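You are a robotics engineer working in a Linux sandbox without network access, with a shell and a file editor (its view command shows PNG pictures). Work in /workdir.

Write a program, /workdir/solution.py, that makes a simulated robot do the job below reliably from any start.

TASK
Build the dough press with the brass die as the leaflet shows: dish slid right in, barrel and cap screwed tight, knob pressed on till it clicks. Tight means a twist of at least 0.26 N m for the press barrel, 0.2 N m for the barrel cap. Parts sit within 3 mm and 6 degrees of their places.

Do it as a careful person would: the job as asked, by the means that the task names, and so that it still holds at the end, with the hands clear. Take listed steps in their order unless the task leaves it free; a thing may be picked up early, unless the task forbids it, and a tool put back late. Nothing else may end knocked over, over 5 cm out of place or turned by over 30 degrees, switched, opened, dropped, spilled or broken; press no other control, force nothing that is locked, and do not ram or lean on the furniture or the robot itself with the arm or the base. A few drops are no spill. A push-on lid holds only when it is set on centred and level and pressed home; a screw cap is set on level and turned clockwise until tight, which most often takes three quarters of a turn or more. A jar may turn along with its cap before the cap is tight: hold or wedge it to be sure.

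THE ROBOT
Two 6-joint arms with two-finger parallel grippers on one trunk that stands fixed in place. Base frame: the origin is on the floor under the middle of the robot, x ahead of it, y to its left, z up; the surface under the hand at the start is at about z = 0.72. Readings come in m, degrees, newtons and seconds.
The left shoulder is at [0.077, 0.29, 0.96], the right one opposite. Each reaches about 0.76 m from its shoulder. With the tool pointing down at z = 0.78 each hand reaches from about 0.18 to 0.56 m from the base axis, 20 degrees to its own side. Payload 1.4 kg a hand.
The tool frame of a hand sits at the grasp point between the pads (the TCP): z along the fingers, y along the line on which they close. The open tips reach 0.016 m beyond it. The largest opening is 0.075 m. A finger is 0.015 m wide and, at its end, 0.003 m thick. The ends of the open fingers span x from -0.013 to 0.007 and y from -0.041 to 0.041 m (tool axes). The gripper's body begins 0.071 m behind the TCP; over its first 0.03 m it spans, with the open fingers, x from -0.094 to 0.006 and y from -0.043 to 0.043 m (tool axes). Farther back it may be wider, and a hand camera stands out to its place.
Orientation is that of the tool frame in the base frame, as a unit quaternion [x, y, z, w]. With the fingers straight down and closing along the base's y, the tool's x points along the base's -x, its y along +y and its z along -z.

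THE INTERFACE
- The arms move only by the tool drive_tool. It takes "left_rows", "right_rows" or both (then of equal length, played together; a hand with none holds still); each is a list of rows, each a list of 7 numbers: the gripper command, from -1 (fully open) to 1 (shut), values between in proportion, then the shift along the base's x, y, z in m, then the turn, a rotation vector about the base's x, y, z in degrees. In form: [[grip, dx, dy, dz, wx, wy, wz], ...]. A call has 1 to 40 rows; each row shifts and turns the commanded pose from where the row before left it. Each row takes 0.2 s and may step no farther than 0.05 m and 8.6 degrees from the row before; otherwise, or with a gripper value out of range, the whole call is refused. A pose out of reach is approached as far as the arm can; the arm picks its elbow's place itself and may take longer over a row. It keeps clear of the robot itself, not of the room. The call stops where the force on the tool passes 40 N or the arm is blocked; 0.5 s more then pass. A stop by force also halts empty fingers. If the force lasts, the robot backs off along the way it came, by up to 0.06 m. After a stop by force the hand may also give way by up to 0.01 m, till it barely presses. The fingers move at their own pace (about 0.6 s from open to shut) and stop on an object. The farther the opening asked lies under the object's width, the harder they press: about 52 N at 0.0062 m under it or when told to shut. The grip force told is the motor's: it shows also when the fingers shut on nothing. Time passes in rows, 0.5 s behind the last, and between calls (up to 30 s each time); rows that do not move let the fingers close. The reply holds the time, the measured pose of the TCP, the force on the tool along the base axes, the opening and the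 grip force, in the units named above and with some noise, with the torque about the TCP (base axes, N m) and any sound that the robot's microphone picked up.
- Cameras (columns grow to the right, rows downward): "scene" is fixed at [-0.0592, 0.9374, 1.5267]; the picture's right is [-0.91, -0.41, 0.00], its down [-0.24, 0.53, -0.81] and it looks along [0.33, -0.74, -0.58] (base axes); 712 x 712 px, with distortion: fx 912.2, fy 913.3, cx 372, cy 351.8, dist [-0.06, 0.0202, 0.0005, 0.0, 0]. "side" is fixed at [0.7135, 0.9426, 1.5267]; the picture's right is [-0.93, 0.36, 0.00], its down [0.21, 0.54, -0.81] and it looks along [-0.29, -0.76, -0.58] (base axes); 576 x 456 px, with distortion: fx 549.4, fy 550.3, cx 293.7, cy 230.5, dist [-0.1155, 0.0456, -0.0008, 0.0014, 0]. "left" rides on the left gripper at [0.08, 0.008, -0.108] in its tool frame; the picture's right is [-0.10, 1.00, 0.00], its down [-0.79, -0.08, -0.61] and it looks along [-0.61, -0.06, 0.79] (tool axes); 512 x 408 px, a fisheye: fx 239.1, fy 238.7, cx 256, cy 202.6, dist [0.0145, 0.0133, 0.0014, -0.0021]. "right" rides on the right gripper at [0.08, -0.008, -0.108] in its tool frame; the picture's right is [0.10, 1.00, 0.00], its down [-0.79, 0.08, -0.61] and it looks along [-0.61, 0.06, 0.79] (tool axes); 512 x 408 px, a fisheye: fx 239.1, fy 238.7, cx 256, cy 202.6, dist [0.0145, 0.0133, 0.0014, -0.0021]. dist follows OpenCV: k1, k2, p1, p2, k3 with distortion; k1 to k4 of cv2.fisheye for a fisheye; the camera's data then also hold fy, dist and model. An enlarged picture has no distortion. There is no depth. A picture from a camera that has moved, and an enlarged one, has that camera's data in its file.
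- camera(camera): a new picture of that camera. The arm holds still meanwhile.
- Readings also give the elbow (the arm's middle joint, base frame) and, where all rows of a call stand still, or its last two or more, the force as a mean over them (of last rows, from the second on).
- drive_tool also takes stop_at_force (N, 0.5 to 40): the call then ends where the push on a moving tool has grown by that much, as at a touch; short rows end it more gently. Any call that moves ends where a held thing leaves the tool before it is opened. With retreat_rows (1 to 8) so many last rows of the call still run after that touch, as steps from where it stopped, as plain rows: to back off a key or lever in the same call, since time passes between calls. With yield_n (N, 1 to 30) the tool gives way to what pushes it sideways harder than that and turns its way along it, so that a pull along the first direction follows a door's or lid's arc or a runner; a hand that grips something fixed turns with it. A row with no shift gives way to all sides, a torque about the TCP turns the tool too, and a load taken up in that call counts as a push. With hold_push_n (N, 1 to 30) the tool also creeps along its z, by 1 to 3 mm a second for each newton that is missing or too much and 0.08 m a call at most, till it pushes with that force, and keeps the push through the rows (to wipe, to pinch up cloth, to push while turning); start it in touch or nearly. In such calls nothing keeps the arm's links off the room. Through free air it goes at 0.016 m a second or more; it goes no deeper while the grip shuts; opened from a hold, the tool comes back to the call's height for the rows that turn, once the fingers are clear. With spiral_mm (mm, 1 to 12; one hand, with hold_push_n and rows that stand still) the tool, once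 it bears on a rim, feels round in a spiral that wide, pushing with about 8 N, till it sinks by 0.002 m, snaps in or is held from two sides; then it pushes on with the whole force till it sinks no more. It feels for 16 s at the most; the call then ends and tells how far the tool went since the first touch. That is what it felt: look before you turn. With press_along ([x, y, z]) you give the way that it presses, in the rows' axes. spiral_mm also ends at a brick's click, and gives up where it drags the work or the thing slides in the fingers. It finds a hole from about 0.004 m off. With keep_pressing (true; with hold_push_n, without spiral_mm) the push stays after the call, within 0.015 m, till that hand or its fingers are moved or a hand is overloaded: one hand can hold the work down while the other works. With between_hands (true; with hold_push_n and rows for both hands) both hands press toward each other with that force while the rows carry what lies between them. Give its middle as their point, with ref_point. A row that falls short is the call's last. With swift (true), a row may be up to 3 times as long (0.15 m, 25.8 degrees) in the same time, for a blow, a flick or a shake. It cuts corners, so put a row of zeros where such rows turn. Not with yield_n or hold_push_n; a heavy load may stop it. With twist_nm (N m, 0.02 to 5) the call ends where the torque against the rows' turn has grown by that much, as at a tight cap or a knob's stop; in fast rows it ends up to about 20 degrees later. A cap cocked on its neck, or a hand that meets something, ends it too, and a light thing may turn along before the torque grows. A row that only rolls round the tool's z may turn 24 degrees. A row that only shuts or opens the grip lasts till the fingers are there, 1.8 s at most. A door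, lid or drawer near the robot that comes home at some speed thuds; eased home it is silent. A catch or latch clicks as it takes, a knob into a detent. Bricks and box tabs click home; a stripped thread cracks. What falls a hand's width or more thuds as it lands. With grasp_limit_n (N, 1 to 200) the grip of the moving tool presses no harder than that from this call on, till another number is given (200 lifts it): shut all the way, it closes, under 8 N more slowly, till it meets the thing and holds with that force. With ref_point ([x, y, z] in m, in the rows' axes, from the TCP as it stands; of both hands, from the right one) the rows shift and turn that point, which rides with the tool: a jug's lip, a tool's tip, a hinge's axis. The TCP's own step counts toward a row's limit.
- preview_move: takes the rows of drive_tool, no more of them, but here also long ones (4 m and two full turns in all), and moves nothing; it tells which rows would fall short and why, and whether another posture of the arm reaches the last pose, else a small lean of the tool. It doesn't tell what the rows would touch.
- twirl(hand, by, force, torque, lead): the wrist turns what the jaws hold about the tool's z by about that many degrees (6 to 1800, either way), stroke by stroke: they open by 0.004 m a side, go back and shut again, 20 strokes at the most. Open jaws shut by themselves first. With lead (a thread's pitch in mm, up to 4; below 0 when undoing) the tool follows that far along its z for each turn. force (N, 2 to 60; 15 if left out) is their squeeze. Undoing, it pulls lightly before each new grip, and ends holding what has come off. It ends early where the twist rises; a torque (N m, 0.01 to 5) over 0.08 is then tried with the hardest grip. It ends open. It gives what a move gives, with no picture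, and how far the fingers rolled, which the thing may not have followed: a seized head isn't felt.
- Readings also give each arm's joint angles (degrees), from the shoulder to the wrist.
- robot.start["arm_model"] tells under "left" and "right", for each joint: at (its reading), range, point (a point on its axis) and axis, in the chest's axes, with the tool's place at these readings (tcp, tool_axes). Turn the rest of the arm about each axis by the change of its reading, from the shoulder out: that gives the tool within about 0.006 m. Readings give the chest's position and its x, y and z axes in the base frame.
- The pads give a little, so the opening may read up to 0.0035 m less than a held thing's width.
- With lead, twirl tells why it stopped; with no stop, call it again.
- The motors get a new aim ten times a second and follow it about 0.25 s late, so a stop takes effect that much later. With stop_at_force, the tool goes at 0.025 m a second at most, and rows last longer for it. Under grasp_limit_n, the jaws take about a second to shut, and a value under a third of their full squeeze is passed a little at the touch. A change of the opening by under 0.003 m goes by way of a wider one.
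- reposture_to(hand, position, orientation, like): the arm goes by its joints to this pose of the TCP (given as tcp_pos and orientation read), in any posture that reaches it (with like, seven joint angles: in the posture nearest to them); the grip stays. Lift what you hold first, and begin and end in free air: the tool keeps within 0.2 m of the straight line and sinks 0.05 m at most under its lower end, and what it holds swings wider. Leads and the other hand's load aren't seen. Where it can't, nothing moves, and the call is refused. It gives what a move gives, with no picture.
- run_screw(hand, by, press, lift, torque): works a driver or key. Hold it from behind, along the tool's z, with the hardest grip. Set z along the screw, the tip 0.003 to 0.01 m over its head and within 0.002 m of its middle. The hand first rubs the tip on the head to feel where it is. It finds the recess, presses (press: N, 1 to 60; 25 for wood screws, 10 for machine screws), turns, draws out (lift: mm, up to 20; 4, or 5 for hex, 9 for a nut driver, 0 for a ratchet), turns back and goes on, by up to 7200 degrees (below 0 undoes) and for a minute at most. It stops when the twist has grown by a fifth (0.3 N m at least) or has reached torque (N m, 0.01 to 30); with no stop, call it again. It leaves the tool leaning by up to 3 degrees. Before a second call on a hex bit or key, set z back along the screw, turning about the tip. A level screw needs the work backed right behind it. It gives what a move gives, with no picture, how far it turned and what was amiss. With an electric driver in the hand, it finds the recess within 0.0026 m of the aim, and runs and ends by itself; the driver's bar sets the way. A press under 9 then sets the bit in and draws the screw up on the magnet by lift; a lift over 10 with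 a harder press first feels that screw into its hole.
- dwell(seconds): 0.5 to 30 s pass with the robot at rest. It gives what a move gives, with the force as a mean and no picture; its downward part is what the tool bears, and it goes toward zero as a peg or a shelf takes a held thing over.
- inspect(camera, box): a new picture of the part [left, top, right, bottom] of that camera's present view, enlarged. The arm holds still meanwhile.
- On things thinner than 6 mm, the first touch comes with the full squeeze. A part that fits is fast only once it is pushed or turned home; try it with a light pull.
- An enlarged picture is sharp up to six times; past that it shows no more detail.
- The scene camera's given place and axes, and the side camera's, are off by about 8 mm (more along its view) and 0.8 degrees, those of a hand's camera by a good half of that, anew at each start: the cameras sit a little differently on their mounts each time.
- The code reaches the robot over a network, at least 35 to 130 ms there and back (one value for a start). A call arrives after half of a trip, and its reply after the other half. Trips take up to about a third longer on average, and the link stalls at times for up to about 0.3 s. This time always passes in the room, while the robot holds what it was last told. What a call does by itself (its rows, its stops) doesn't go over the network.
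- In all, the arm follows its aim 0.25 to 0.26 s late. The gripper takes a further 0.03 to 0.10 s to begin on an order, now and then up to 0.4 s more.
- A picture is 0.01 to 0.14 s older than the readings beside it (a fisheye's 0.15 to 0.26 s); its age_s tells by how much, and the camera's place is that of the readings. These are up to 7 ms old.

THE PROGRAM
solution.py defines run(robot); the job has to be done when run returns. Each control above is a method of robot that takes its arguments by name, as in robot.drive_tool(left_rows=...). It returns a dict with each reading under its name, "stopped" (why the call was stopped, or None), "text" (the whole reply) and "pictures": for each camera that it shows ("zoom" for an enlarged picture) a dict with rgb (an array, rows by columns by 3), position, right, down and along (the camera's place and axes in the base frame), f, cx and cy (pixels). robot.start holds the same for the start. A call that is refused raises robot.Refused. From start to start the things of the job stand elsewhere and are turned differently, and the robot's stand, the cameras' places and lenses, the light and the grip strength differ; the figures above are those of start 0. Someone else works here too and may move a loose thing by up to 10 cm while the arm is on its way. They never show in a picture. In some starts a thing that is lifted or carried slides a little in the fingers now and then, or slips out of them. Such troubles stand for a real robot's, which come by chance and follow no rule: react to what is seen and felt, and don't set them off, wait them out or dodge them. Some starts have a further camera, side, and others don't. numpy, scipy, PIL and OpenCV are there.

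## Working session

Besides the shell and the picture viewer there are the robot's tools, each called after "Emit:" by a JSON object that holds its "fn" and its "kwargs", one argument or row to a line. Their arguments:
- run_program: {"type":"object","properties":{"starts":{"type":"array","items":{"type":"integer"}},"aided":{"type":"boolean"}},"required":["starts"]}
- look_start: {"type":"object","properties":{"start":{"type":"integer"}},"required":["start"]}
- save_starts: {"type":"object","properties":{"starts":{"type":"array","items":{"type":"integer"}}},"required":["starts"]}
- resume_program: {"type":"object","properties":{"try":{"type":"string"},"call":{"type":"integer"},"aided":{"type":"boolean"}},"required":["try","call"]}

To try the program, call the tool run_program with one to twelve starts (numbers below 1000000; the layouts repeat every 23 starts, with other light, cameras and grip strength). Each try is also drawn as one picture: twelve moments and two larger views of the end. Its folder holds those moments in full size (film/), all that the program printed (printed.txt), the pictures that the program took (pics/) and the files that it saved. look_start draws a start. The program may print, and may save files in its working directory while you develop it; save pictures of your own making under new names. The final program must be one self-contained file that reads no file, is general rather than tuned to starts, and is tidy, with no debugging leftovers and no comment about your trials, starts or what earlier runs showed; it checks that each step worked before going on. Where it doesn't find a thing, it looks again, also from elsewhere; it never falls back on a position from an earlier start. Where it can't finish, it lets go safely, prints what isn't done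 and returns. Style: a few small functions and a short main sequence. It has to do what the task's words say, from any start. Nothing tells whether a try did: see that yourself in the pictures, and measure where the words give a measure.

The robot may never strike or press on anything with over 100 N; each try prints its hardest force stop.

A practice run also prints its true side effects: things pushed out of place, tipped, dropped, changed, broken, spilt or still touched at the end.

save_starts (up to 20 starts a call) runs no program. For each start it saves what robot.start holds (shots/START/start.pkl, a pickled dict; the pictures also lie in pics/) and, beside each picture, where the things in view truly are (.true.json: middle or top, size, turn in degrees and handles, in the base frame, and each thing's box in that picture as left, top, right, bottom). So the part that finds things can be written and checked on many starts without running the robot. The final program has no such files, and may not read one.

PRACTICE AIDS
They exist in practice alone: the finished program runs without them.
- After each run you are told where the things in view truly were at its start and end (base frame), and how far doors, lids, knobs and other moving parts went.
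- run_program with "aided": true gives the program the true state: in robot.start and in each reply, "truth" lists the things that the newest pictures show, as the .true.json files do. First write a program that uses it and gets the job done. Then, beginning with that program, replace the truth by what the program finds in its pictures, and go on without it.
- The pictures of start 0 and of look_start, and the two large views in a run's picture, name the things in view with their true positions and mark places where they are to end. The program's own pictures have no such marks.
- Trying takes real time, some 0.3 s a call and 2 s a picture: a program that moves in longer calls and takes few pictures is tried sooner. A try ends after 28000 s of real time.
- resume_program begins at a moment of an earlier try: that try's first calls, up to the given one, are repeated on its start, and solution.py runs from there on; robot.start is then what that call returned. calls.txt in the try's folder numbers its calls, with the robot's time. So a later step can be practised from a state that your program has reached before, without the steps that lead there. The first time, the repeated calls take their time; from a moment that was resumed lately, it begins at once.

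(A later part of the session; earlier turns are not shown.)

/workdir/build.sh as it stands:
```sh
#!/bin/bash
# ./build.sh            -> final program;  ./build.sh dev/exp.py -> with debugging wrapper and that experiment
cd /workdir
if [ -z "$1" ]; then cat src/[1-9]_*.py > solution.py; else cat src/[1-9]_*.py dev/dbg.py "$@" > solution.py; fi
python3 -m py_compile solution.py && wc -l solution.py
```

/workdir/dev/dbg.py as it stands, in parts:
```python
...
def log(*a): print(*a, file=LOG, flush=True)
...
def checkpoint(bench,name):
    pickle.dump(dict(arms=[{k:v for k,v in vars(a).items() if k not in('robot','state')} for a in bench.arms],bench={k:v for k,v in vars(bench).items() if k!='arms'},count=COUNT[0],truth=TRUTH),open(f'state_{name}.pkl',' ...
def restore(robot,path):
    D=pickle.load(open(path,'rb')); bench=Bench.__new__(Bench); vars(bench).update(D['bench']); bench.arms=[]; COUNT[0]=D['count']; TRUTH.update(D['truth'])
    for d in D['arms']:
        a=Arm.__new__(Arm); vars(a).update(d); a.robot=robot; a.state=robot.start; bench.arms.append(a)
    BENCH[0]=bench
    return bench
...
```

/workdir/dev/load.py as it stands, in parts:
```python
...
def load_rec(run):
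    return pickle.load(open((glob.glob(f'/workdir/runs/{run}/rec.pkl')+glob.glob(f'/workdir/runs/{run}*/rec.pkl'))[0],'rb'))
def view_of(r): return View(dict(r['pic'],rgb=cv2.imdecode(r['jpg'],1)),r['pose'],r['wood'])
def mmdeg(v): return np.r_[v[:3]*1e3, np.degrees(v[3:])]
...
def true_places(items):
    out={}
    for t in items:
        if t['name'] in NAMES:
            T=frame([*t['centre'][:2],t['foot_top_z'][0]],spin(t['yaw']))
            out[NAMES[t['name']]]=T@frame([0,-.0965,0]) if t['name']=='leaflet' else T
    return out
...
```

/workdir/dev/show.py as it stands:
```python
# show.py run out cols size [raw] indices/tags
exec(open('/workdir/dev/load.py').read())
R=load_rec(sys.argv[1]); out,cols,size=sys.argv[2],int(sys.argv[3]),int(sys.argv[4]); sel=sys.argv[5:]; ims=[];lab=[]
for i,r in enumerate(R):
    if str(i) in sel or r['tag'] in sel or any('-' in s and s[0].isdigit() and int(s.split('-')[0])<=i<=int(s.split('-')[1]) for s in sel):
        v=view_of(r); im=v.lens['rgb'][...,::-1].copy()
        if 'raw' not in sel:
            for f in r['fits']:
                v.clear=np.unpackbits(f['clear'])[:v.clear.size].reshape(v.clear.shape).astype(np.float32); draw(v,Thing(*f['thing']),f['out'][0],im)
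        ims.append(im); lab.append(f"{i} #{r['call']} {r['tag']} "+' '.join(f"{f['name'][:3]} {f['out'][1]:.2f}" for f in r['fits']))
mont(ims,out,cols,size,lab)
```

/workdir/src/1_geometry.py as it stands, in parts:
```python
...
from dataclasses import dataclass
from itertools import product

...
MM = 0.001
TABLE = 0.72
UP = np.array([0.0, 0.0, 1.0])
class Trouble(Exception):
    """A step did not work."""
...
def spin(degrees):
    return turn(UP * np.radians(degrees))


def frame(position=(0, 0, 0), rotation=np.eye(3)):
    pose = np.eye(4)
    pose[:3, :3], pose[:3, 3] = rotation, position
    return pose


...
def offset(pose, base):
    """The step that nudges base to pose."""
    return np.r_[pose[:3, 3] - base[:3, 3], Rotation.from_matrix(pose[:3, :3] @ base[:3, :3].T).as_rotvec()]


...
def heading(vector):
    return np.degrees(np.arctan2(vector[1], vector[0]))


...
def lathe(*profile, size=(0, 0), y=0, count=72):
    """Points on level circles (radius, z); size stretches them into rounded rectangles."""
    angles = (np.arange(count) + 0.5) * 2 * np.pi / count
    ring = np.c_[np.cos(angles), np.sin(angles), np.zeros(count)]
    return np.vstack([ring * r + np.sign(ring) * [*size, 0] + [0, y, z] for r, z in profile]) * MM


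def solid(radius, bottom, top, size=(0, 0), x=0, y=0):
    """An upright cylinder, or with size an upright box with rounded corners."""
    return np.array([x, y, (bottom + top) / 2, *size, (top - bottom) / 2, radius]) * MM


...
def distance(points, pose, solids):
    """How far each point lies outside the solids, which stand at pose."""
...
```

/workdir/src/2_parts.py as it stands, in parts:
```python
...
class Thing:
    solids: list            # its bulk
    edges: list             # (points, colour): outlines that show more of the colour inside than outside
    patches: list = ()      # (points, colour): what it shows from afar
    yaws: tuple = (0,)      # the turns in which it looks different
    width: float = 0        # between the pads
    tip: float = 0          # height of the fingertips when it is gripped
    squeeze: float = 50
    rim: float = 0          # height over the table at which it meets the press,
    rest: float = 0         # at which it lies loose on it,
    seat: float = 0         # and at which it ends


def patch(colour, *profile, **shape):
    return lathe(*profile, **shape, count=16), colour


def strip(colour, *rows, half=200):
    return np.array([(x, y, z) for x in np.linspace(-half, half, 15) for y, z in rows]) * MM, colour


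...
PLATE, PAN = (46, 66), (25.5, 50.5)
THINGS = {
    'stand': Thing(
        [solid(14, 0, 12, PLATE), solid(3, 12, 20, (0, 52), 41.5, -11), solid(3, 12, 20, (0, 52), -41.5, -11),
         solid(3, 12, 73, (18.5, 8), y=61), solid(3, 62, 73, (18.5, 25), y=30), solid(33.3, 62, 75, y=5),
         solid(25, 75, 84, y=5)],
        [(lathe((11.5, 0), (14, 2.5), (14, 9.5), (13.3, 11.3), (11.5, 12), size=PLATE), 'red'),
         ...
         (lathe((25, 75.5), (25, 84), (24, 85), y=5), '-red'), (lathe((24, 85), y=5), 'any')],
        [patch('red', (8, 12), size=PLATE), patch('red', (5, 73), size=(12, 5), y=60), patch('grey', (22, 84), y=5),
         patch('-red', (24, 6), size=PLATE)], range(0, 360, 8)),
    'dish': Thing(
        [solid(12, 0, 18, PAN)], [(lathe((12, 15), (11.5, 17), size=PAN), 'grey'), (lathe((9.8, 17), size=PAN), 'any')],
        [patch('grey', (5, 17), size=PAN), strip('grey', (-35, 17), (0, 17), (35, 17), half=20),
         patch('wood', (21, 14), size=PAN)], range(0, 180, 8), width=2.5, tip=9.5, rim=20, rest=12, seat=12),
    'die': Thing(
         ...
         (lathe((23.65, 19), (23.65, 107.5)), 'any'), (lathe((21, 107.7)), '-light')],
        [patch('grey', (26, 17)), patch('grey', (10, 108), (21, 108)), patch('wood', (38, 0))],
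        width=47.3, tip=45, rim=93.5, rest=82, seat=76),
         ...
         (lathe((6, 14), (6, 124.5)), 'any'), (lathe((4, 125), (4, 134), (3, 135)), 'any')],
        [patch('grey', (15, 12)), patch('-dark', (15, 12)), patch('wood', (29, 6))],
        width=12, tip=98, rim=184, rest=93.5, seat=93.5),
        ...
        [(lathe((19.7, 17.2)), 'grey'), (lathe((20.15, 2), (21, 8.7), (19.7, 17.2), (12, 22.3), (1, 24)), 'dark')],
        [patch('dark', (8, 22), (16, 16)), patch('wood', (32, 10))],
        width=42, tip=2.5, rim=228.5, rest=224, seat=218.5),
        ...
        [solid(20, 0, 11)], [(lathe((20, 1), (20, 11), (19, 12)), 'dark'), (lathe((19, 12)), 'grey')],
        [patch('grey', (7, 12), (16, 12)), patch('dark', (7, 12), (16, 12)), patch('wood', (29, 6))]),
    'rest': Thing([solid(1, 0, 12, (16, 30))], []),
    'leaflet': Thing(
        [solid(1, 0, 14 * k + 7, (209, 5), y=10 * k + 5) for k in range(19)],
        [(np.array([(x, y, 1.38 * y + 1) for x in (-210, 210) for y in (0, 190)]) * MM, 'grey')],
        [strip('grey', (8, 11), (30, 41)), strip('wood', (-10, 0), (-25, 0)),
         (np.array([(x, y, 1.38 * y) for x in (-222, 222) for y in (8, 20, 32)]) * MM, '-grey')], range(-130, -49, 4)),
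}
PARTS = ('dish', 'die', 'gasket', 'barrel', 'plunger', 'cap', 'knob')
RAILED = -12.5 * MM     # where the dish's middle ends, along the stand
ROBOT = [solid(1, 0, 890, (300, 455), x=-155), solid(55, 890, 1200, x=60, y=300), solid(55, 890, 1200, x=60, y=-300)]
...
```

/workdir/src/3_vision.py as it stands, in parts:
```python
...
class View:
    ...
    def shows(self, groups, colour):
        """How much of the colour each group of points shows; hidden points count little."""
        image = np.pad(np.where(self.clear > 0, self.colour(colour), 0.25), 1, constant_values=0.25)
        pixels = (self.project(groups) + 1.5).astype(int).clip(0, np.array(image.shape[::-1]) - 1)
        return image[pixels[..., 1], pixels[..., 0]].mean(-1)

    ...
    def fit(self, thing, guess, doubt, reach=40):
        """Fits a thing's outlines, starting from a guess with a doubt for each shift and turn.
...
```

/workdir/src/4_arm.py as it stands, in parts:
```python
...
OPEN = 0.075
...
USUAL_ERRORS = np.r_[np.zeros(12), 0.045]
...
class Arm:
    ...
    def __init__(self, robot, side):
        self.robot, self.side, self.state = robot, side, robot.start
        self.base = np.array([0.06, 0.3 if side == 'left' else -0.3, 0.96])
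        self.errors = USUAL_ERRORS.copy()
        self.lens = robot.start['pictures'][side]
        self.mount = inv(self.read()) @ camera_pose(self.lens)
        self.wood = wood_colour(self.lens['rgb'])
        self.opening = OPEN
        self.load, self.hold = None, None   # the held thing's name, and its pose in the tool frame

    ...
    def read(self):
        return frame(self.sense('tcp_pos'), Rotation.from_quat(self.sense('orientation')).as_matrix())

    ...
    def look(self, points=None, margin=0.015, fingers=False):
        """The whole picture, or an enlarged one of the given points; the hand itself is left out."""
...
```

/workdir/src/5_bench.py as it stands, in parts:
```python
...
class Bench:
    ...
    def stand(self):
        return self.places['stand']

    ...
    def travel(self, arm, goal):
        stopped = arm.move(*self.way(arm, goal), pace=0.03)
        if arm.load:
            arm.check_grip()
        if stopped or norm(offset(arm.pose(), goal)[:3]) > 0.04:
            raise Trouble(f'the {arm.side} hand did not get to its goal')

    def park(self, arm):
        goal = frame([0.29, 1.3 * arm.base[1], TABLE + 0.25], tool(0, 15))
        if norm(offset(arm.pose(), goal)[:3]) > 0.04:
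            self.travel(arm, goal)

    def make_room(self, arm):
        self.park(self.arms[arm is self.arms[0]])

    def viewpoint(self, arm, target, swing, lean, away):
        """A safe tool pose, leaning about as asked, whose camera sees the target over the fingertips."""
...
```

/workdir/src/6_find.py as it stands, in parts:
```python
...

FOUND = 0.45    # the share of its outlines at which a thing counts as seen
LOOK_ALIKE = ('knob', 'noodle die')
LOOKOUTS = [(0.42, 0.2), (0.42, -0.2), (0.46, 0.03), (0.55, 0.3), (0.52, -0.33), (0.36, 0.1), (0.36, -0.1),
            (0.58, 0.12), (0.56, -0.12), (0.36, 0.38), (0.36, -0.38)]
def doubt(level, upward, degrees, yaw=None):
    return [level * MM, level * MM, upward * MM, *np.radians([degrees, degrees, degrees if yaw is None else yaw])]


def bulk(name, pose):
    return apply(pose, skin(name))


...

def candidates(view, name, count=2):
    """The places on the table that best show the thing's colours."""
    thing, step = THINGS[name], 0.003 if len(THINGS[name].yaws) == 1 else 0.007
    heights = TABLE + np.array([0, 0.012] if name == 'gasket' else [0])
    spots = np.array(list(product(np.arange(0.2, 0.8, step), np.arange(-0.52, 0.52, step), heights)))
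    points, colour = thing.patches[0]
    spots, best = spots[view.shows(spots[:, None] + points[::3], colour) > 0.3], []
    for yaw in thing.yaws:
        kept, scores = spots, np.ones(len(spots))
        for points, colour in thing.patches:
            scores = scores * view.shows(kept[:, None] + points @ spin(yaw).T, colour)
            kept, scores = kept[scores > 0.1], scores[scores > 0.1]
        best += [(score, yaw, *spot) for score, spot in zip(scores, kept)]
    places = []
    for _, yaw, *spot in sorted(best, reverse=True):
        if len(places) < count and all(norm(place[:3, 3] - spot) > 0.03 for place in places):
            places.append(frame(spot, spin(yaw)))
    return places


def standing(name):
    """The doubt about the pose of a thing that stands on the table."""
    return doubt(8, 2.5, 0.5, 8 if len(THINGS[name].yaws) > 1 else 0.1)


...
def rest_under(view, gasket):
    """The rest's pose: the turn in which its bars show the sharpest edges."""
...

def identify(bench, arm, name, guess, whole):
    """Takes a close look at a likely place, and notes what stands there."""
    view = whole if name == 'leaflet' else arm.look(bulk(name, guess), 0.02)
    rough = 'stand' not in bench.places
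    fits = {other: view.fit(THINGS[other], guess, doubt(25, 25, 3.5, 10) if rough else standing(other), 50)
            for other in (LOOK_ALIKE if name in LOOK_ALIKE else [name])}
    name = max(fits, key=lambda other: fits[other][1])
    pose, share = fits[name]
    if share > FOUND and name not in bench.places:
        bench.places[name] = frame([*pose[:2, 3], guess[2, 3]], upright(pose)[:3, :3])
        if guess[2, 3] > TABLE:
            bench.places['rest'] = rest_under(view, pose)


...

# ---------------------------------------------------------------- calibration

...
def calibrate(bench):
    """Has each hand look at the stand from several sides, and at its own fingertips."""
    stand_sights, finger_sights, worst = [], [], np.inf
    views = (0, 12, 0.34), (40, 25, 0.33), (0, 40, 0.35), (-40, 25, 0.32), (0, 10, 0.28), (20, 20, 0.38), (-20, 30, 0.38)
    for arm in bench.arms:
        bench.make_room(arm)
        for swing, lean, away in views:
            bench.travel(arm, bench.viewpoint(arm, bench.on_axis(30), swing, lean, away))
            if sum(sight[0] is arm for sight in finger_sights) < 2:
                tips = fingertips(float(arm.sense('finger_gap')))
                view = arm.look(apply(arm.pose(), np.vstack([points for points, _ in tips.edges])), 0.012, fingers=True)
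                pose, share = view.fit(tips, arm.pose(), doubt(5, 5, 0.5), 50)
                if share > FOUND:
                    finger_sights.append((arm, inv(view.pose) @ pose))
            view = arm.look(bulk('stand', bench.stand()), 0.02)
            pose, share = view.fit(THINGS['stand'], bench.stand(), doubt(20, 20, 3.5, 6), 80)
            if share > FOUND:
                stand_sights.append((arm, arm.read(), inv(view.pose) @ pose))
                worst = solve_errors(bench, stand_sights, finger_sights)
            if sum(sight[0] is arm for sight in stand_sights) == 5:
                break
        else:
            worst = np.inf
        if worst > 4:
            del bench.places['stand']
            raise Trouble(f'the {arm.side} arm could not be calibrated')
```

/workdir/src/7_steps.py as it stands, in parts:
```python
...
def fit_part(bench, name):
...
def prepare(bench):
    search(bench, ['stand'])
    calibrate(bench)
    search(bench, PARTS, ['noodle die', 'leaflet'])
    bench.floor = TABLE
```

View /workdir/v/a.png

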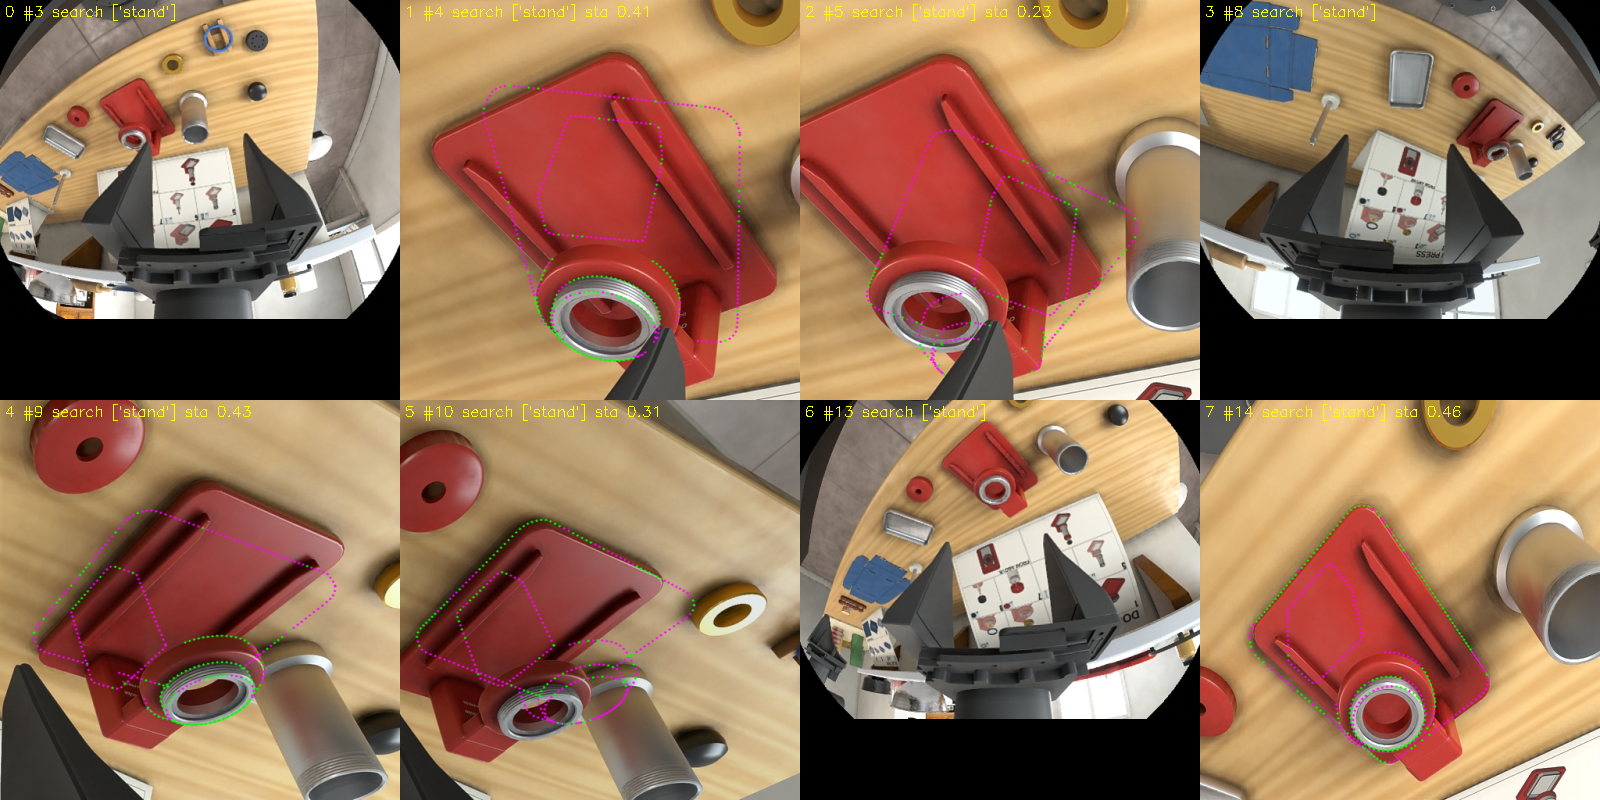

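```bash
cd /workdir && python3 - <<'E'
s=open('/workdir/src/2_parts.py').read()
s=s.replace('''def patch(colour, *profile, **shape):
    return lathe(*profile, **shape, count=16), colour


def strip(colour, *rows, half=200):
    return np.array([(x, y, z) for x in np.linspace(-half, half, 15) for y, z in rows]) * MM, colour
''','''def patch(colour, *profile):
    return lathe(*profile, count=16), colour


def rows(colour, across, *profile):
    return np.array([(x, y, z) for y in across for x, z in profile]) * MM, colour
''')
s=s.replace('''        [patch('red', (8, 12), size=PLATE), patch('red', (5, 73), size=(12, 5), y=60), patch('grey', (22, 84), y=5),
         patch('-red', (24, 6), size=PLATE)], range(0, 360, 8)),''','''        [patch('red', (50, 12)), patch('red', (30, 75)), patch('grey', (22, 84)), patch('-red', (112, 12))],
        range(0, 360, 15)),''')
s=s.replace('''        [patch('grey', (5, 17), size=PAN), strip('grey', (-35, 17), (0, 17), (35, 17), half=20),
         patch('wood', (21, 14), size=PAN)], range(0, 180, 8), width''','''        [patch('grey', (12, 17), (32, 17)), patch('wood', (72, 14)), patch('wood', (80, 14))],
        range(0, 180, 15), width''')
s=s.replace('''[patch('grey', (26, 17)), patch('grey', (10, 108), (21, 108)), patch('wood', (38, 0))]''','''[patch('grey', (26, 17)), patch('grey', (10, 108), (21, 108)), patch('wood', (35, 0)), patch('wood', (44, 0))]''')
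s=s.replace('''[patch('grey', (15, 12)), patch('-dark', (15, 12)), patch('wood', (29, 6))]''','''[patch('grey', (15, 12)), patch('-dark', (15, 12)), patch('wood', (28, 6)), patch('wood', (36, 6))]''')
s=s.replace('''[patch('dark', (8, 22), (16, 16)), patch('wood', (32, 10))]''','''[patch('dark', (8, 22), (16, 16)), patch('wood', (30, 12)), patch('wood', (38, 10))]''')
s=s.replace('''[patch('grey', (7, 12), (16, 12)), patch('dark', (7, 12), (16, 12)), patch('wood', (29, 6))]''','''[patch('dark', (7, 12), (16, 12)), patch('wood', (28, 8)), patch('wood', (36, 6))]''')
a=s.index("    'leaflet': Thing("); b=s.index("PARTS =")
s=s[:a]+'''    'leaflet': Thing(
        [solid(1, 0, 14 * k + 7, (5, 209), x=10 * k + 5) for k in range(19)],
        [rows('grey', (-210, 210), (0, 1), (190, 263))],
        [rows('grey', range(-195, 196, 30), (40, 55), (70, 96)), rows('wood', range(-60, 61, 20), (-20, 0), (-35, 0)),
         rows('grey', range(-60, 61, 20), (15, 21)), rows('-grey', (-235, -225, 225, 235), (20, 28), (40, 55))],
        range(-30, 31, 10)),
}
'''+s[b:]
s=s.replace("yaws: tuple = (0,)      # the turns in which it looks different","yaws: range = range(1)  # the turns in which it looks different")
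open('/workdir/src/2_parts.py','w').write(s)

s=open('/workdir/src/6_find.py').read()
a=s.index('def candidates'); b=s.index('def standing')
s=s[:a]+'''def candidates(view, name, middle):
    """The spots round the middle that best show the thing's colours, the best first."""
    span = np.arange(-0.27, 0.27, 0.003)
    spots = middle + np.array(list(product(span, span, (0, 0.012) if name == 'gasket' else (0,))))
    scores = 1 - norm(spots - middle, axis=1)
    for points, colour in THINGS[name].patches:
        scores = scores * view.shows(spots[:, None] + points, colour)
        spots, scores = spots[scores > 0.06], scores[scores > 0.06]
    while len(spots):
        best = spots[scores.argmax()]
        yield best
        apart = norm(spots - best, axis=1) > 0.04
        spots, scores = spots[apart], scores[apart]


'''+s[b:]
a=s.index('def identify'); b=s.index('# ---------------------------------------------------------------- calibration')
s=s[:a]+'''def identify(view, name, spot, rough):
    """What stands at a likely spot: the share of it that is seen, its name and its pose."""
    fits = [(*view.fit(THINGS[other], frame(spot, spin(yaw)), doubt(25, 25, 3.5, 10) if rough else standing(other), 60),
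             other) for other in (LOOK_ALIKE if name in LOOK_ALIKE else [name]) for yaw in THINGS[other].yaws]
    pose, share, name = max(fits, key=lambda fit: fit[1])
    return share, name, frame([*pose[:2, 3], spot[2]], spin(heading(pose[:3, 0])))


def survey(bench, arm, middle, names):
    """Looks at the table round the middle, and closely at whatever seems to be one of the named things."""
    bench.make_room(arm)
    bench.travel(arm, bench.viewpoint(arm, frame(middle), 0, 20, 0.4))
    whole = arm.look()
    for name in names:
        free = (spot for spot in candidates(whole, name, middle)
                if all(distance(spot + 0.005 * UP, pose, THINGS[other].solids) > 0.01
                       for other, pose in bench.places.items() if other != 'rest'))
        for spot in islice(free, 2):
            if name in bench.places:
                break
            around = np.vstack([bulk(name, frame(spot, spin(yaw))) for yaw in THINGS[name].yaws])
            view = whole if name == 'leaflet' else arm.look(around, 0.02)
            share, found, pose = identify(view, name, spot, not arm.calibrated)
            if share > SURE and found not in bench.places:
                bench.places[found] = pose
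                if found == 'gasket' and spot[2] > TABLE:
                    bench.places['rest'] = rest_under(view, pose)


def search(bench, needed, also=()):
    """Surveys from one lookout after another till the needed things are found."""
    for x, y in LOOKOUTS:
        missing = [name for name in needed if name not in bench.places]
        if not missing:
            return
        survey(bench, bench.arms[y < 0], np.array([x, y, TABLE]), [*missing, *also])
    if any(name not in bench.places for name in needed):
        raise Trouble(f'not all of these were found: {", ".join(missing)}')


'''+s[b:]
s=s.replace("FOUND = 0.45    # the share of its outlines at which a thing counts as seen","FOUND = 0.45    # the share of its outlines at which a thing counts as seen where it is expected,\nSURE = 0.55     # and where it is not")
s=s.replace("[(0.42, 0.2), (0.42, -0.2), (0.46, 0.03),","[(0.47, 0.03), (0.45, 0.22), (0.44, -0.22),")
s=s.replace('''            raise Trouble(f'the {arm.side} arm could not be calibrated')
''','''            raise Trouble(f'the {arm.side} arm could not be calibrated')
        arm.calibrated = True
''')
open('/workdir/src/6_find.py','w').write(s)
s=open('/workdir/src/4_arm.py').read()
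s=s.replace("self.errors = USUAL_ERRORS.copy()","self.errors, self.calibrated = USUAL_ERRORS, False")
open('/workdir/src/4_arm.py','w').write(s)
s=open('/workdir/src/1_geometry.py').read()
s=s.replace("from itertools import product","from itertools import islice, product")
open('/workdir/src/1_geometry.py','w').write(s)
for f in('dev/load.py','dev/dbg.py'):
    s=open('/workdir/'+f).read()
    s=s.replace("T@frame([0,-.0965,0])","T@frame([0,-.0965,0],spin(90))"); open('/workdir/'+f,'w').write(s)
E
cat > dev/t.py <<'E'
exec(open('/workdir/dev/load.py').read())
import time,json
for k in (0,1,4,12,17,21):
    R=load_rec(f'013_start{k}'); L=pickle.load(open(f'/workdir/runs/013_start{k}/places.pkl','rb'))
    if 'leaflet' in L: L['leaflet']=L['leaflet']@frame(rotation=spin(90))
    for r in R:
        if r['tag']=='zoom dish' or (r['tag'].startswith('search') and r['fits']):
            v=view_of(r); f=r['fits'][0]; v.clear=np.unpackbits(f['clear'])[:v.clear.size].reshape(v.clear.shape).astype(np.float32); n=f['name']; t=time.time()
            sh,_,p=identify(v,n,f['guess'][:3,3]+[.004,-.004,0],n=='stand'); print('     id',n,'%.2f'%sh,mmdeg(offset(p,L[n]))[[0,1,5]].round(0),end='')
        if not r['tag'].startswith('whole'): continue
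        x,y=map(float,r['tag'].split()[1:]); v=view_of(r); v.clear=np.unpackbits(r['clear'])[:v.clear.size].reshape(v.clear.shape).astype(np.float32); out=[]
        if abs(y)>0.25: continue
        for n in THINGS:
            if not THINGS[n].patches or n not in L or abs(L[n][:2,3]-[x,y]).max()>0.25: continue
            c=list(islice(candidates(v,n,np.array([x,y,TABLE])),3)); d=[norm((p-L[n][:3,3]))*1e3 for p in c]
            if not(d and d[0]<15): out.append(f"{n[:3]}:"+'/'.join('%.0f'%x for x in d))
            if n=='leaflet' and c:
                sh,_,p=identify(v,n,c[0],False); out.append('L%.2f'%sh+str(mmdeg(offset(p,L[n]))[[0,1,5]].round(0)))
        print('\n',k,y,' '.join(out),flush=True,end='')
E
time python3 dev/t.py
```

```text
     id stand 0.77 [  9. -24.  -1.]     id stand 0.82 [  9. -24.  -1.]     id stand 0.79 [13. -6. -2.]     id stand 0.80 [13. -6. -2.]     id stand 0.77 [  3. -27.  -1.]
 0 0.2 noo:108/7/157 lea:124/167/67 L0.60[ 21. 122.  -0.]
 0 -0.2 lea:163/105/59 L0.52[ -31. -150.   10.]     id dish 0.86 [   1.   -3. -180.]
 0 0.03 die:421 lea:24/89/21 L0.68[ -0. -11.   1.]     id stand 0.72 [-12.   3.   1.]     id stand 0.29 [-88.   0. -83.]     id stand 0.79 [-23.  13.   4.]
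 1 0.2 sta:27
 1 -0.2 sta:21/60 lea:35/53/425 L0.35[-27. -21. -27.]     id dish 0.66 [ -4.  -4. 180.]
 1 0.03 lea:37/77/14 L0.61[-8. 27. -0.]     id stand 0.21 [ 10. -46.  46.]     id stand 0.25 [ 23.   1. 179.]     id stand 0.77 [  1. -40.  -0.]     id stand 0.24 [  94.  -62. -123.]     id stand 0.79 [ -0. -42.  -1.]
 4 0.2 gas: bar:17/52/61 kno:101/21/220 noo:21/69/157
 4 -0.2 dis:29/13/140     id dish 0.63 [12. -1.  2.]
 4 0.03 noo:18/162/63     id stand 0.83 [-8.  5. -3.]     id stand 0.83 [-8.  5. -3.]     id stand 0.71 [ 3. 12. -1.]
 12 0.2 noo:237/9/172 lea:71/158/101 L0.59[-31.  56. -12.]
 12 -0.2 lea:30/121/151 L0.94[-5. -7. -1.]     id dish 0.70 [ -4.  -4. 179.]
 12 0.03 die:416 gas: L0.79[ 0.  2. -2.]     id stand 0.71 [-4.  2.  3.]     id stand 0.25 [ 26. 124.  67.]     id stand 0.72 [ 2. 13. -2.]
 17 0.2 noo:135/0/165
 17 -0.2 sta:17/55/43 L0.92[-1. -4. -0.]     id dish 0.80 [  -3.   -3. -180.]
 17 0.03 gas: lea:103/18/145 L0.47[ -3. 103.  -1.]     id stand 0.21 [111.  11.  91.]     id stand 0.29 [173. -67. -90.]     id stand 0.89 [15.  3. -2.]     id stand 0.22 [ 186. -184. -178.]     id stand 0.73 [ 29. -28.   1.]
 21 0.2 kno:236/21/225 lea:134/176/168 L0.52[  2. 133.   1.]
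 21 -0.2 lea:126/90/152 L0.63[   3. -128.    2.]     id dish 0.87 [  10.   -4. -178.]
 21 0.03 lea:111/156/4 L0.44[  4. 115.   1.]
real	1m19.541s
user	1m17.081s
sys	0m2.178s
```

```bash
cd /workdir && python3 - <<'E'
s=open('/workdir/src/2_parts.py').read()
s=s.replace("rows('-grey', (-235, -225, 225, 235), (20, 28), (40, 55))],","*(rows('-grey', (225 * side, 235 * side), (20, 28), (40, 55)) for side in (-1, 1))],")
s=s.replace("rows('grey', range(-60, 61, 20), (15, 21)), *(","rows('grey', range(-60, 61, 20), (15, 21)),\n         *(")
open('/workdir/src/2_parts.py','w').write(s)
s=open('/workdir/src/6_find.py').read()
s=s.replace('''    bench.make_room(arm)
    bench.travel(arm, bench.viewpoint(arm, frame(middle)''','''    bench.make_room(arm)
    arm.opening = 0.004
    bench.travel(arm, bench.viewpoint(arm, frame(middle)''')
s=s.replace('''        bench.make_room(arm)
        for swing''','''        bench.make_room(arm)
        arm.opening = OPEN
        for swing''')
open('/workdir/src/6_find.py','w').write(s)
E
cat > dev/e6.py <<'E'
RESUME=None
@guarded
def run(robot):
    if RESUME: bench=restore(robot,RESUME)
    else:
        bench=Bench(robot); prepare(bench); T=true_places()
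        for n,p in bench.places.items():
            if n in T: log('found',n,mmdeg(offset(p,bench.stand()@inv(T['stand'])@T[n]))[[0,1,2,5]].round(1))
        checkpoint(bench,'prep')
    for name in PARTS[len(bench.built):]:
        fit_part(bench,name); checkpoint(bench,name)
    for a in bench.arms: bench.park(a)
E
cat > dev/sq.py <<'E'
import sys,re
# squeeze a log: sq.py log [from-tag-or-line [max lines]] ; plain drive lines are dropped unless -v
a=sys.argv[1:]; verbose='-v' in a; a=[x for x in a if x!='-v']
out=[]
for l in open(a[0] if a[0].endswith('txt') else f'/workdir/runs/{a[0]}/log.txt'):
    l=l.rstrip()
    m=re.match(r'\s+TRUE (\w+) \[(.*?)\] yaw (\S+) tilt (\S+) \[(.*?)\]',l)
    if m: out[-1]+=f" |{m[1][:3]} {[round(float(x)*1e3) for x in m[2].split(',')]} y{float(m[3]):.0f} t{m[4]}".replace(', ',','); continue
    if l.startswith('#'):
        if not verbose and not re.search('STOP|heard|push|spiral|reach',l): continue
        l=re.sub(r' p \[.*?(\S+)\]',r' z\1',l).replace(', ',',').replace("'",'').replace(',press_along: [0,0,-1]','')[:230]
    l=re.sub(r'(?<=\S) +',' ',l).replace('[ ','[').replace(' ]',']').replace(' fit ',' ').replace(' share ',' '); l=re.sub(r' at \[.*?\]','',l).strip()
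    if l.startswith(('height','cost','->','worst')) and out: out[-1]+='; '+l
    else: out.append(l)
i=next((k for k,l in enumerate(out) if len(a)>1 and a[1] in l),0)
print('\n'.join(out[i:i+(int(a[2]) if len(a)>2 else 150)]))
E
./build.sh dev/e6.py
```

```text
1153 solution.py
```

Emit:
{"fn": "run_program", "kwargs": {
  "starts": [0],
  "aided": true
}}

```text
start 0: the program ran to its end; ended at 491 s after 286 calls; force stops 0; side effects: dp plunger is still touched; picture: runs/014_start0/film.png
truly, at the start (base frame, m): press stand middle [0.41, 0.062, 0.762], turned -89.0 degrees; catch dish middle [0.378, -0.179, 0.729], turned -71.0 degrees; stick die middle [0.332, 0.186, 0.726], turned -84.0 degrees; press gasket middle [0.314, 0.278, 0.734], turned -88.0 degrees; press plunger middle [0.485, -0.315, 0.787], turned 14.0 degrees; press barrel middle [0.429, 0.187, 0.774], turned 23.0 degrees; barrel cap middle [0.339, -0.072, 0.728], turned 1.0 degrees; palm knob middle [0.447, 0.324, 0.732], turned 130.0 degrees; gasket rest middle [0.314, 0.278, 0.726], turned -88.0 degrees; blue tray left inner wall middle [0.42, -0.388, 0.721], turned to 0.0 degrees (shut 90.0, open 0.0); noodle die middle [0.34, 0.345, 0.726], turned -90.0 degrees; blue tray left wall top middle [0.42, -0.415, 0.721], turned to 0.0 degrees (shut 90.0, open 0.0); blue tray left front ear middle [0.331, -0.441, 0.721], turned to 0.0 degrees (shut 90.0, open 0.0); blue tray left outer wall middle [0.42, -0.443, 0.721], turned to 0.0 degrees (shut 90.0, open 0.0); leaflet middle [0.659, 0.001, 0.853], turned -99.0 degrees; egg middle [0.707, -0.103, 1.076], turned 17.0 degrees
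truly, at the end (base frame, m): press stand middle [0.41, 0.062, 0.762], turned -89.0 degrees; catch dish middle [0.396, 0.061, 0.741], turned -89.0 degrees; stick die middle [0.415, 0.062, 0.808], turned -106.0 degrees; press gasket middle [0.414, 0.062, 0.807], turned -139.0 degrees; press plunger middle [0.405, 0.054, 0.972], turned 61.0 degrees; press barrel middle [0.415, 0.063, 0.85], turned -57.0 degrees; barrel cap middle [0.339, -0.072, 0.728], turned 1.0 degrees; palm knob middle [0.447, 0.324, 0.732], turned 130.0 degrees; noodle die middle [0.34, 0.345, 0.726], turned -90.0 degrees; gasket rest middle [0.314, 0.278, 0.726], turned -88.0 degrees; leaflet middle [0.659, 0.001, 0.853], turned -99.0 degrees; egg middle [0.707, -0.103, 1.076], turned 17.0 degrees; side plate middle [0.715, -0.1, 1.06], turned 90.0 degrees; trivet middle [0.73, 0.27, 1.059], turned 90.0 degrees
truly, parts that move: blue tray left inner wall turns from 90 (shut) to 0 (open) degrees: 0 at the start, 0 to 0 on the way, 0 at the end; blue tray left wall top turns from 90 (shut) to 0 (open) degrees: 0 at the start, 0 to 0 on the way, 0 at the end; blue tray left front ear turns from 90 (shut) to 0 (open) degrees: 0 at the start, 0 to 0 on the way, 0 at the end; blue tray left outer wall turns from 90 (shut) to 0 (open) degrees: 0 at the start, 0 to 0 on the way, 0 at the end; blue tray front wall turns from 90 (shut) to 0 (open) degrees: 0 at the start, 0 to 0 on the way, 0 at the end; blue tray left back ear turns from 90 (shut) to 0 (open) degrees: 0 at the start, 0 to 0 on the way, 0 at the end; blue tray back wall turns from 90 (shut) to 0 (open) degrees: 0 at the start, 0 to 0 on the way, 0 at the end
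ut_on
    line_up(bench, arm, sight, doubt(1, 1, 0.4, 2))
    ~~~~~~~^^^^^^^^^^^^^^^^^^^^^^^^^^^^^^^^^^^^^^^^
  File "solution.py", line 912, in line_up
    raise Trouble(f'the {name} does not sit in the fingers as it should')
<run_path>.Trouble: the plunger does not sit in the fingers as it should
```

```bash
cd /workdir; python3 dev/sq.py 014_start0 found 100
```

```text
found stand [0. 0. 0. -0.]
found dish [-1.6 0.3 0. 179.5]
found barrel [1. 0.2 0. -23.3]
found cap [-1.2 1.5 0. -1.3]
found leaflet [1.1 0.5 0. 0.1]
found die [-0.1 2. 0. 83.7]
found gasket [1.1 2.7 0. 87.7]
found rest [1.1 2.7 0. 179.7]
found knob [2.3 2.6 0. -130.3]
found plunger [-0.1 -3.4 0. -14.3]
CHECKPOINT prep call 57
== search ['stand', 'dish']
== plan_dish; cost dish 0.0; -> ('left', array([0.02, 0.06, 0.03]), (0, -0.095, 0.022))
== pick dish
pic 39 dish 0.53 moved [-0.6 -3.5 3.1 0.2 0.2 0.3] err [-0.8 -3.4 3.1]
pic 40 dish 0.57 moved [-0.1 -0.1 0. 0.3 0.1 0.1] err [-0.9 -3.5 3.1]
== slide_dish (0, -0.095, 0.022)
pic 41 dish 0.69 moved [-1.2 -1.1 -0.1 0. 0.5 -0.1] err [-1.7 -2.6 2.9]
pic 41 other 0.80 moved [-1.1 -0.7 0.8 -0.1 0.4 -0.1]
pic 42 dish 0.49 moved [1.5 0.9 -0.4 -1.8 0.4 -0.2] err [1.3 0.6 0.1]
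pic 42 other 0.73 moved [0.3 1.5 0.3 0. 0.3 0.2]; height 14.7 lateral [-51.5 -2.] |sta [410,62,762] y-89 t0 |dis [396,61,742] y-89 t1
== let_go
== check_home dish
pic 43 other 0.47 moved [-1.1 -0.1 0.3 1.3 -0.3 0.6] |sta [410,62,762] y-89 t0 |dis [396,61,741] y-89 t0
CHECKPOINT dish call 87
== search ['stand', 'die']
== plan_round die; cost die 2.7; -> ['left', 'lean 20 yaw -12', np.float64(-21.892491704610716)]
== pick die
pic 44 die 0.94 moved [-0.8 -0.3 0.7 0.1 0.1 0.] err [-0.9 0.5 -0.4]
pic 45 die 0.92 moved [-0.2 -0.5 -0.1 0. 0.1 -0.] err [-1.2 0.1 -0.5]
== put_on
pic 46 die 0.97 moved [-0.9 0.6 0.1 -0. 0.3 -0.] err [-0.8 -1.2 0.2]
pic 46 other 0.59 moved [-0.8 -0.6 0.3 -0. 0.1 -0.5]
pic 47 die 0.94 moved [-0. 0. 0.1 -0. 0. -0.] err [-0.1 -0.6 -0.1]
pic 47 other 0.53 moved [0. 0.1 -0.1 -0.1 -0.3 0.4]; height 83.2 lateral [0.4 -0.6]
#108 135.5 l n5 {hold_push_n: 4} z825.0 F [0.1,0.3,3.7] T [-0.04,0.11,-0.01] gap 39.0 24.0; height 82.2 lateral [0.4 -0.7]; height 82.2 lateral [0.4 -0.7] |sta [410,62,762] y-89 t0 |die [415,62,809] y-106 t1
== let_go
== check_home die
pic 48 other 0.88 moved [0.9 -0.1 0.7 -0. -0.1 0.] |sta [410,62,762] y-89 t0 |die [415,62,808] y-106 t0
CHECKPOINT die call 111
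== search ['stand', 'gasket']
== plan_round gasket; cost gasket 1.8; -> ['left', 'lean 20 yaw 16', np.float64(-50.54281229527357)]
== pick gasket
pic 49 gasket 0.90 moved [-1.9 0.2 -0.8 0.1 0.4 0.] err [-0.6 2.1 -2.]
pic 50 gasket 0.95 moved [-0.3 -0.9 0.7 0.2 0.3 -0.] err [-0.8 1.2 -1.3]
== put_on
pic 51 gasket 0.95 moved [-0.6 0.3 0. -0.2 -0.2 -0.] err [1.4 -1.4 -0.1]
pic 51 other 0.49 moved [-0.5 0.2 1.4 0.3 0.5 -0.6]
pic 52 gasket 0.95 moved [-0. -0. -0. 0. 0. -0.] err [1. -1.4 -1.9]
pic 52 other 0.50 moved [0.5 -0.1 -1. -0.3 -0.3 1.]; height 90.8 lateral [0.4 -0.4]; height 86.3 lateral [0.9 -0.6]; height 86.2 lateral [0.8 -0.9]
#142 181.7 l n5 {hold_push_n: 4} z824.7 F [-0.3,-1.2,4.8] T [0.13,-0.06,0.01] gap 48.5 19.4; height 86.0 lateral [0.9 -0.7]; height 86.0 lateral [0.9 -0.7] |sta [410,62,762] y-89 t0 |gas [415,62,810] y-139 t1
== let_go
== check_home gasket
pic 53 other 0.92 moved [1.4 -0.3 -1.1 -0. 0.2 -0.] |sta [410,62,762] y-89 t0 |gas [415,62,807] y-139 t0
CHECKPOINT gasket call 145
== search ['stand', 'barrel']
== plan_round barrel; cost barrel 0.4; -> ['left', 'lean 20 yaw -17', np.float64(-17.617469538644)]
== pick barrel
pic 54 barrel 0.82 moved [-1.2 2.2 -0.2 0.2 0.3 0.] err [0.5 2.3 -1.8]
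pic 55 barrel 0.85 moved [-0.7 -0.1 0.5 0.1 0.2 -0.] err [-0.2 2.2 -1.3]
== put_on
pic 56 barrel 0.93 moved [1.5 -0.3 -0.6 0.3 -0.1 -0.] err [1.9 -1. -0.9]
pic 56 other 0.53 moved [0.3 -0.3 0.9 0.3 0.3 -0.4]
pic 57 barrel 0.93 moved [0. -0. 0. -0. -0. -0.] err [1.2 -0. -2.1]
pic 57 other 0.51 moved [-0.1 0.7 0.4 0.2 0.5 0.8]; height 90.3 lateral [2.6 -1.7]
#168 216.5 l n5 {hold_push_n: 4} z872.7 F [-1.0,-0.4,2.8] T [0.08,0.16,-0.01] gap 46.3 51.9; height 86.1 lateral [3.1 -1.9]
#169 221.1 l n5 {hold_push_n: 8,spiral_mm: 4} z866.5 F [-0.7,0.3,-0.5] T [-0.04,-0.06,0.01] gap 46.2 51.3 STOP stopped in row 5 (left hand): it sank and bears again,or is held from two sides; the commanded pose is now the measured; height 80.4 lateral [8.9 -6.9] |sta [410,62,762] y-89 t0 |bar [417,61,857] y3 t3
== screw barrel
== plan_strokes barrel; cost barrel 2.4; -> [20, np.float64(15.702469849930338), np.float64(-84.29753015006966)]
#235 398.0 l n23 {twist_nm: 0.25} z861.2 F [0.1,-0.9,0.5] T [0.09,-0.15,-0.14] gap 45.8 51.4 STOP stopped in row 21 (left hand): the torque grew by the amount asked; the commanded pose is now the measured one stopped in row 21 (le
#246 414.6 l n22 {twist_nm: 0.25} z861.3 F [-1.8,1.2,-1.6] T [-0.15,-0.03,-0.12] gap 46.5 51.9 STOP stopped in row 2 (left hand): the torque grew by the amount asked; the commanded pose is now the measured one stopped in row 2 (le |sta [410,62,762] y-89 t0 |bar [415,63,850] y-57 t0
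== let_go
== check_home barrel
pic 58 other 0.83 moved [0.7 -0.7 -2.2 -0.2 0.2 -0.] |sta [410,62,762] y-89 t0 |bar [415,63,850] y-58 t0
CHECKPOINT barrel call 251
== search ['stand', 'plunger']
== plan_round plunger; cost plunger 1.6; -> ['right', 'lean 35 yaw -2', np.float64(48.83649171250557)]
== pick plunger
pic 59 plunger 0.86 moved [-1.1 3.1 -2.2 -0.6 0.1 0.] err [2.4 -0.6 -5.2]
pic 60 plunger 0.87 moved [0.4 -0.3 0.9 -0.7 0. -0.] err [2.7 -0.8 -4.2]
== put_on
pic 61 plunger 0.85 moved [-1. -1.8 0.2 -0.9 0.3 -0.] err [1.5 -1.7 -0.6]
pic 61 other 0.73 moved [1.5 -0.5 -3.2 0.1 -0.1 -1.]
pic 62 plunger 0.85 moved [-0.2 0.2 0.1 0.1 0.1 -0.] err [0.5 -0. 3.]
pic 62 other 0.75 moved [-0.3 0.4 0.3 0.1 -0. -0.1]; height 170.3 lateral [-0.2 -0.4]; height 102.3 lateral [-0.3 0.1]
#279 465.6 r n5 {hold_push_n: 4} z932.3 F [0.9,0.0,4.2] T [-0.26,0.21,-0.02] gap 10.7 52.3; height 96.3 lateral [-0.4 0.1]
#280 482.6 r n5 {hold_push_n: 8,spiral_mm: 4} z929.0 F [-4.2,-4.9,10.1] T [-0.18,0.28,0.05] gap 10.7 52.1 the right tool went since the first touch: [-0.0001,0.0002,-0.0014]; height 95.6 lateral [9.2 11.1]
pic 63 plunger 0.42 moved [-1.6 -4.9 9.7 1.2 -3.4 -0.] err [-4.7 -9.8 12.4]
TROUBLE the plunger does not sit in the fingers as it should
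Traceback (most recent call last):
File "solution.py", line 1137, in run
try: f(Spy(robot))
~^^^^^^^^^^^^
File "solution.py", line 1152, in run
fit_part(bench,name); checkpoint(bench,name)
~~~~~~~~^^^^^^^^^^^^
File "solution.py", line 1032, in fit_part
put_on(bench, arm, plan)
~~~~~~^^^^^^^^^^^^^^^^^^
File "solution.py", line 1106, in g
```

```bash
cd /workdir && python3 dev/show.py 014_start0 v/a.png 4 500 39 40 42 43 46 47 51 56 58 60 61 62
```

```text
(no output)
```

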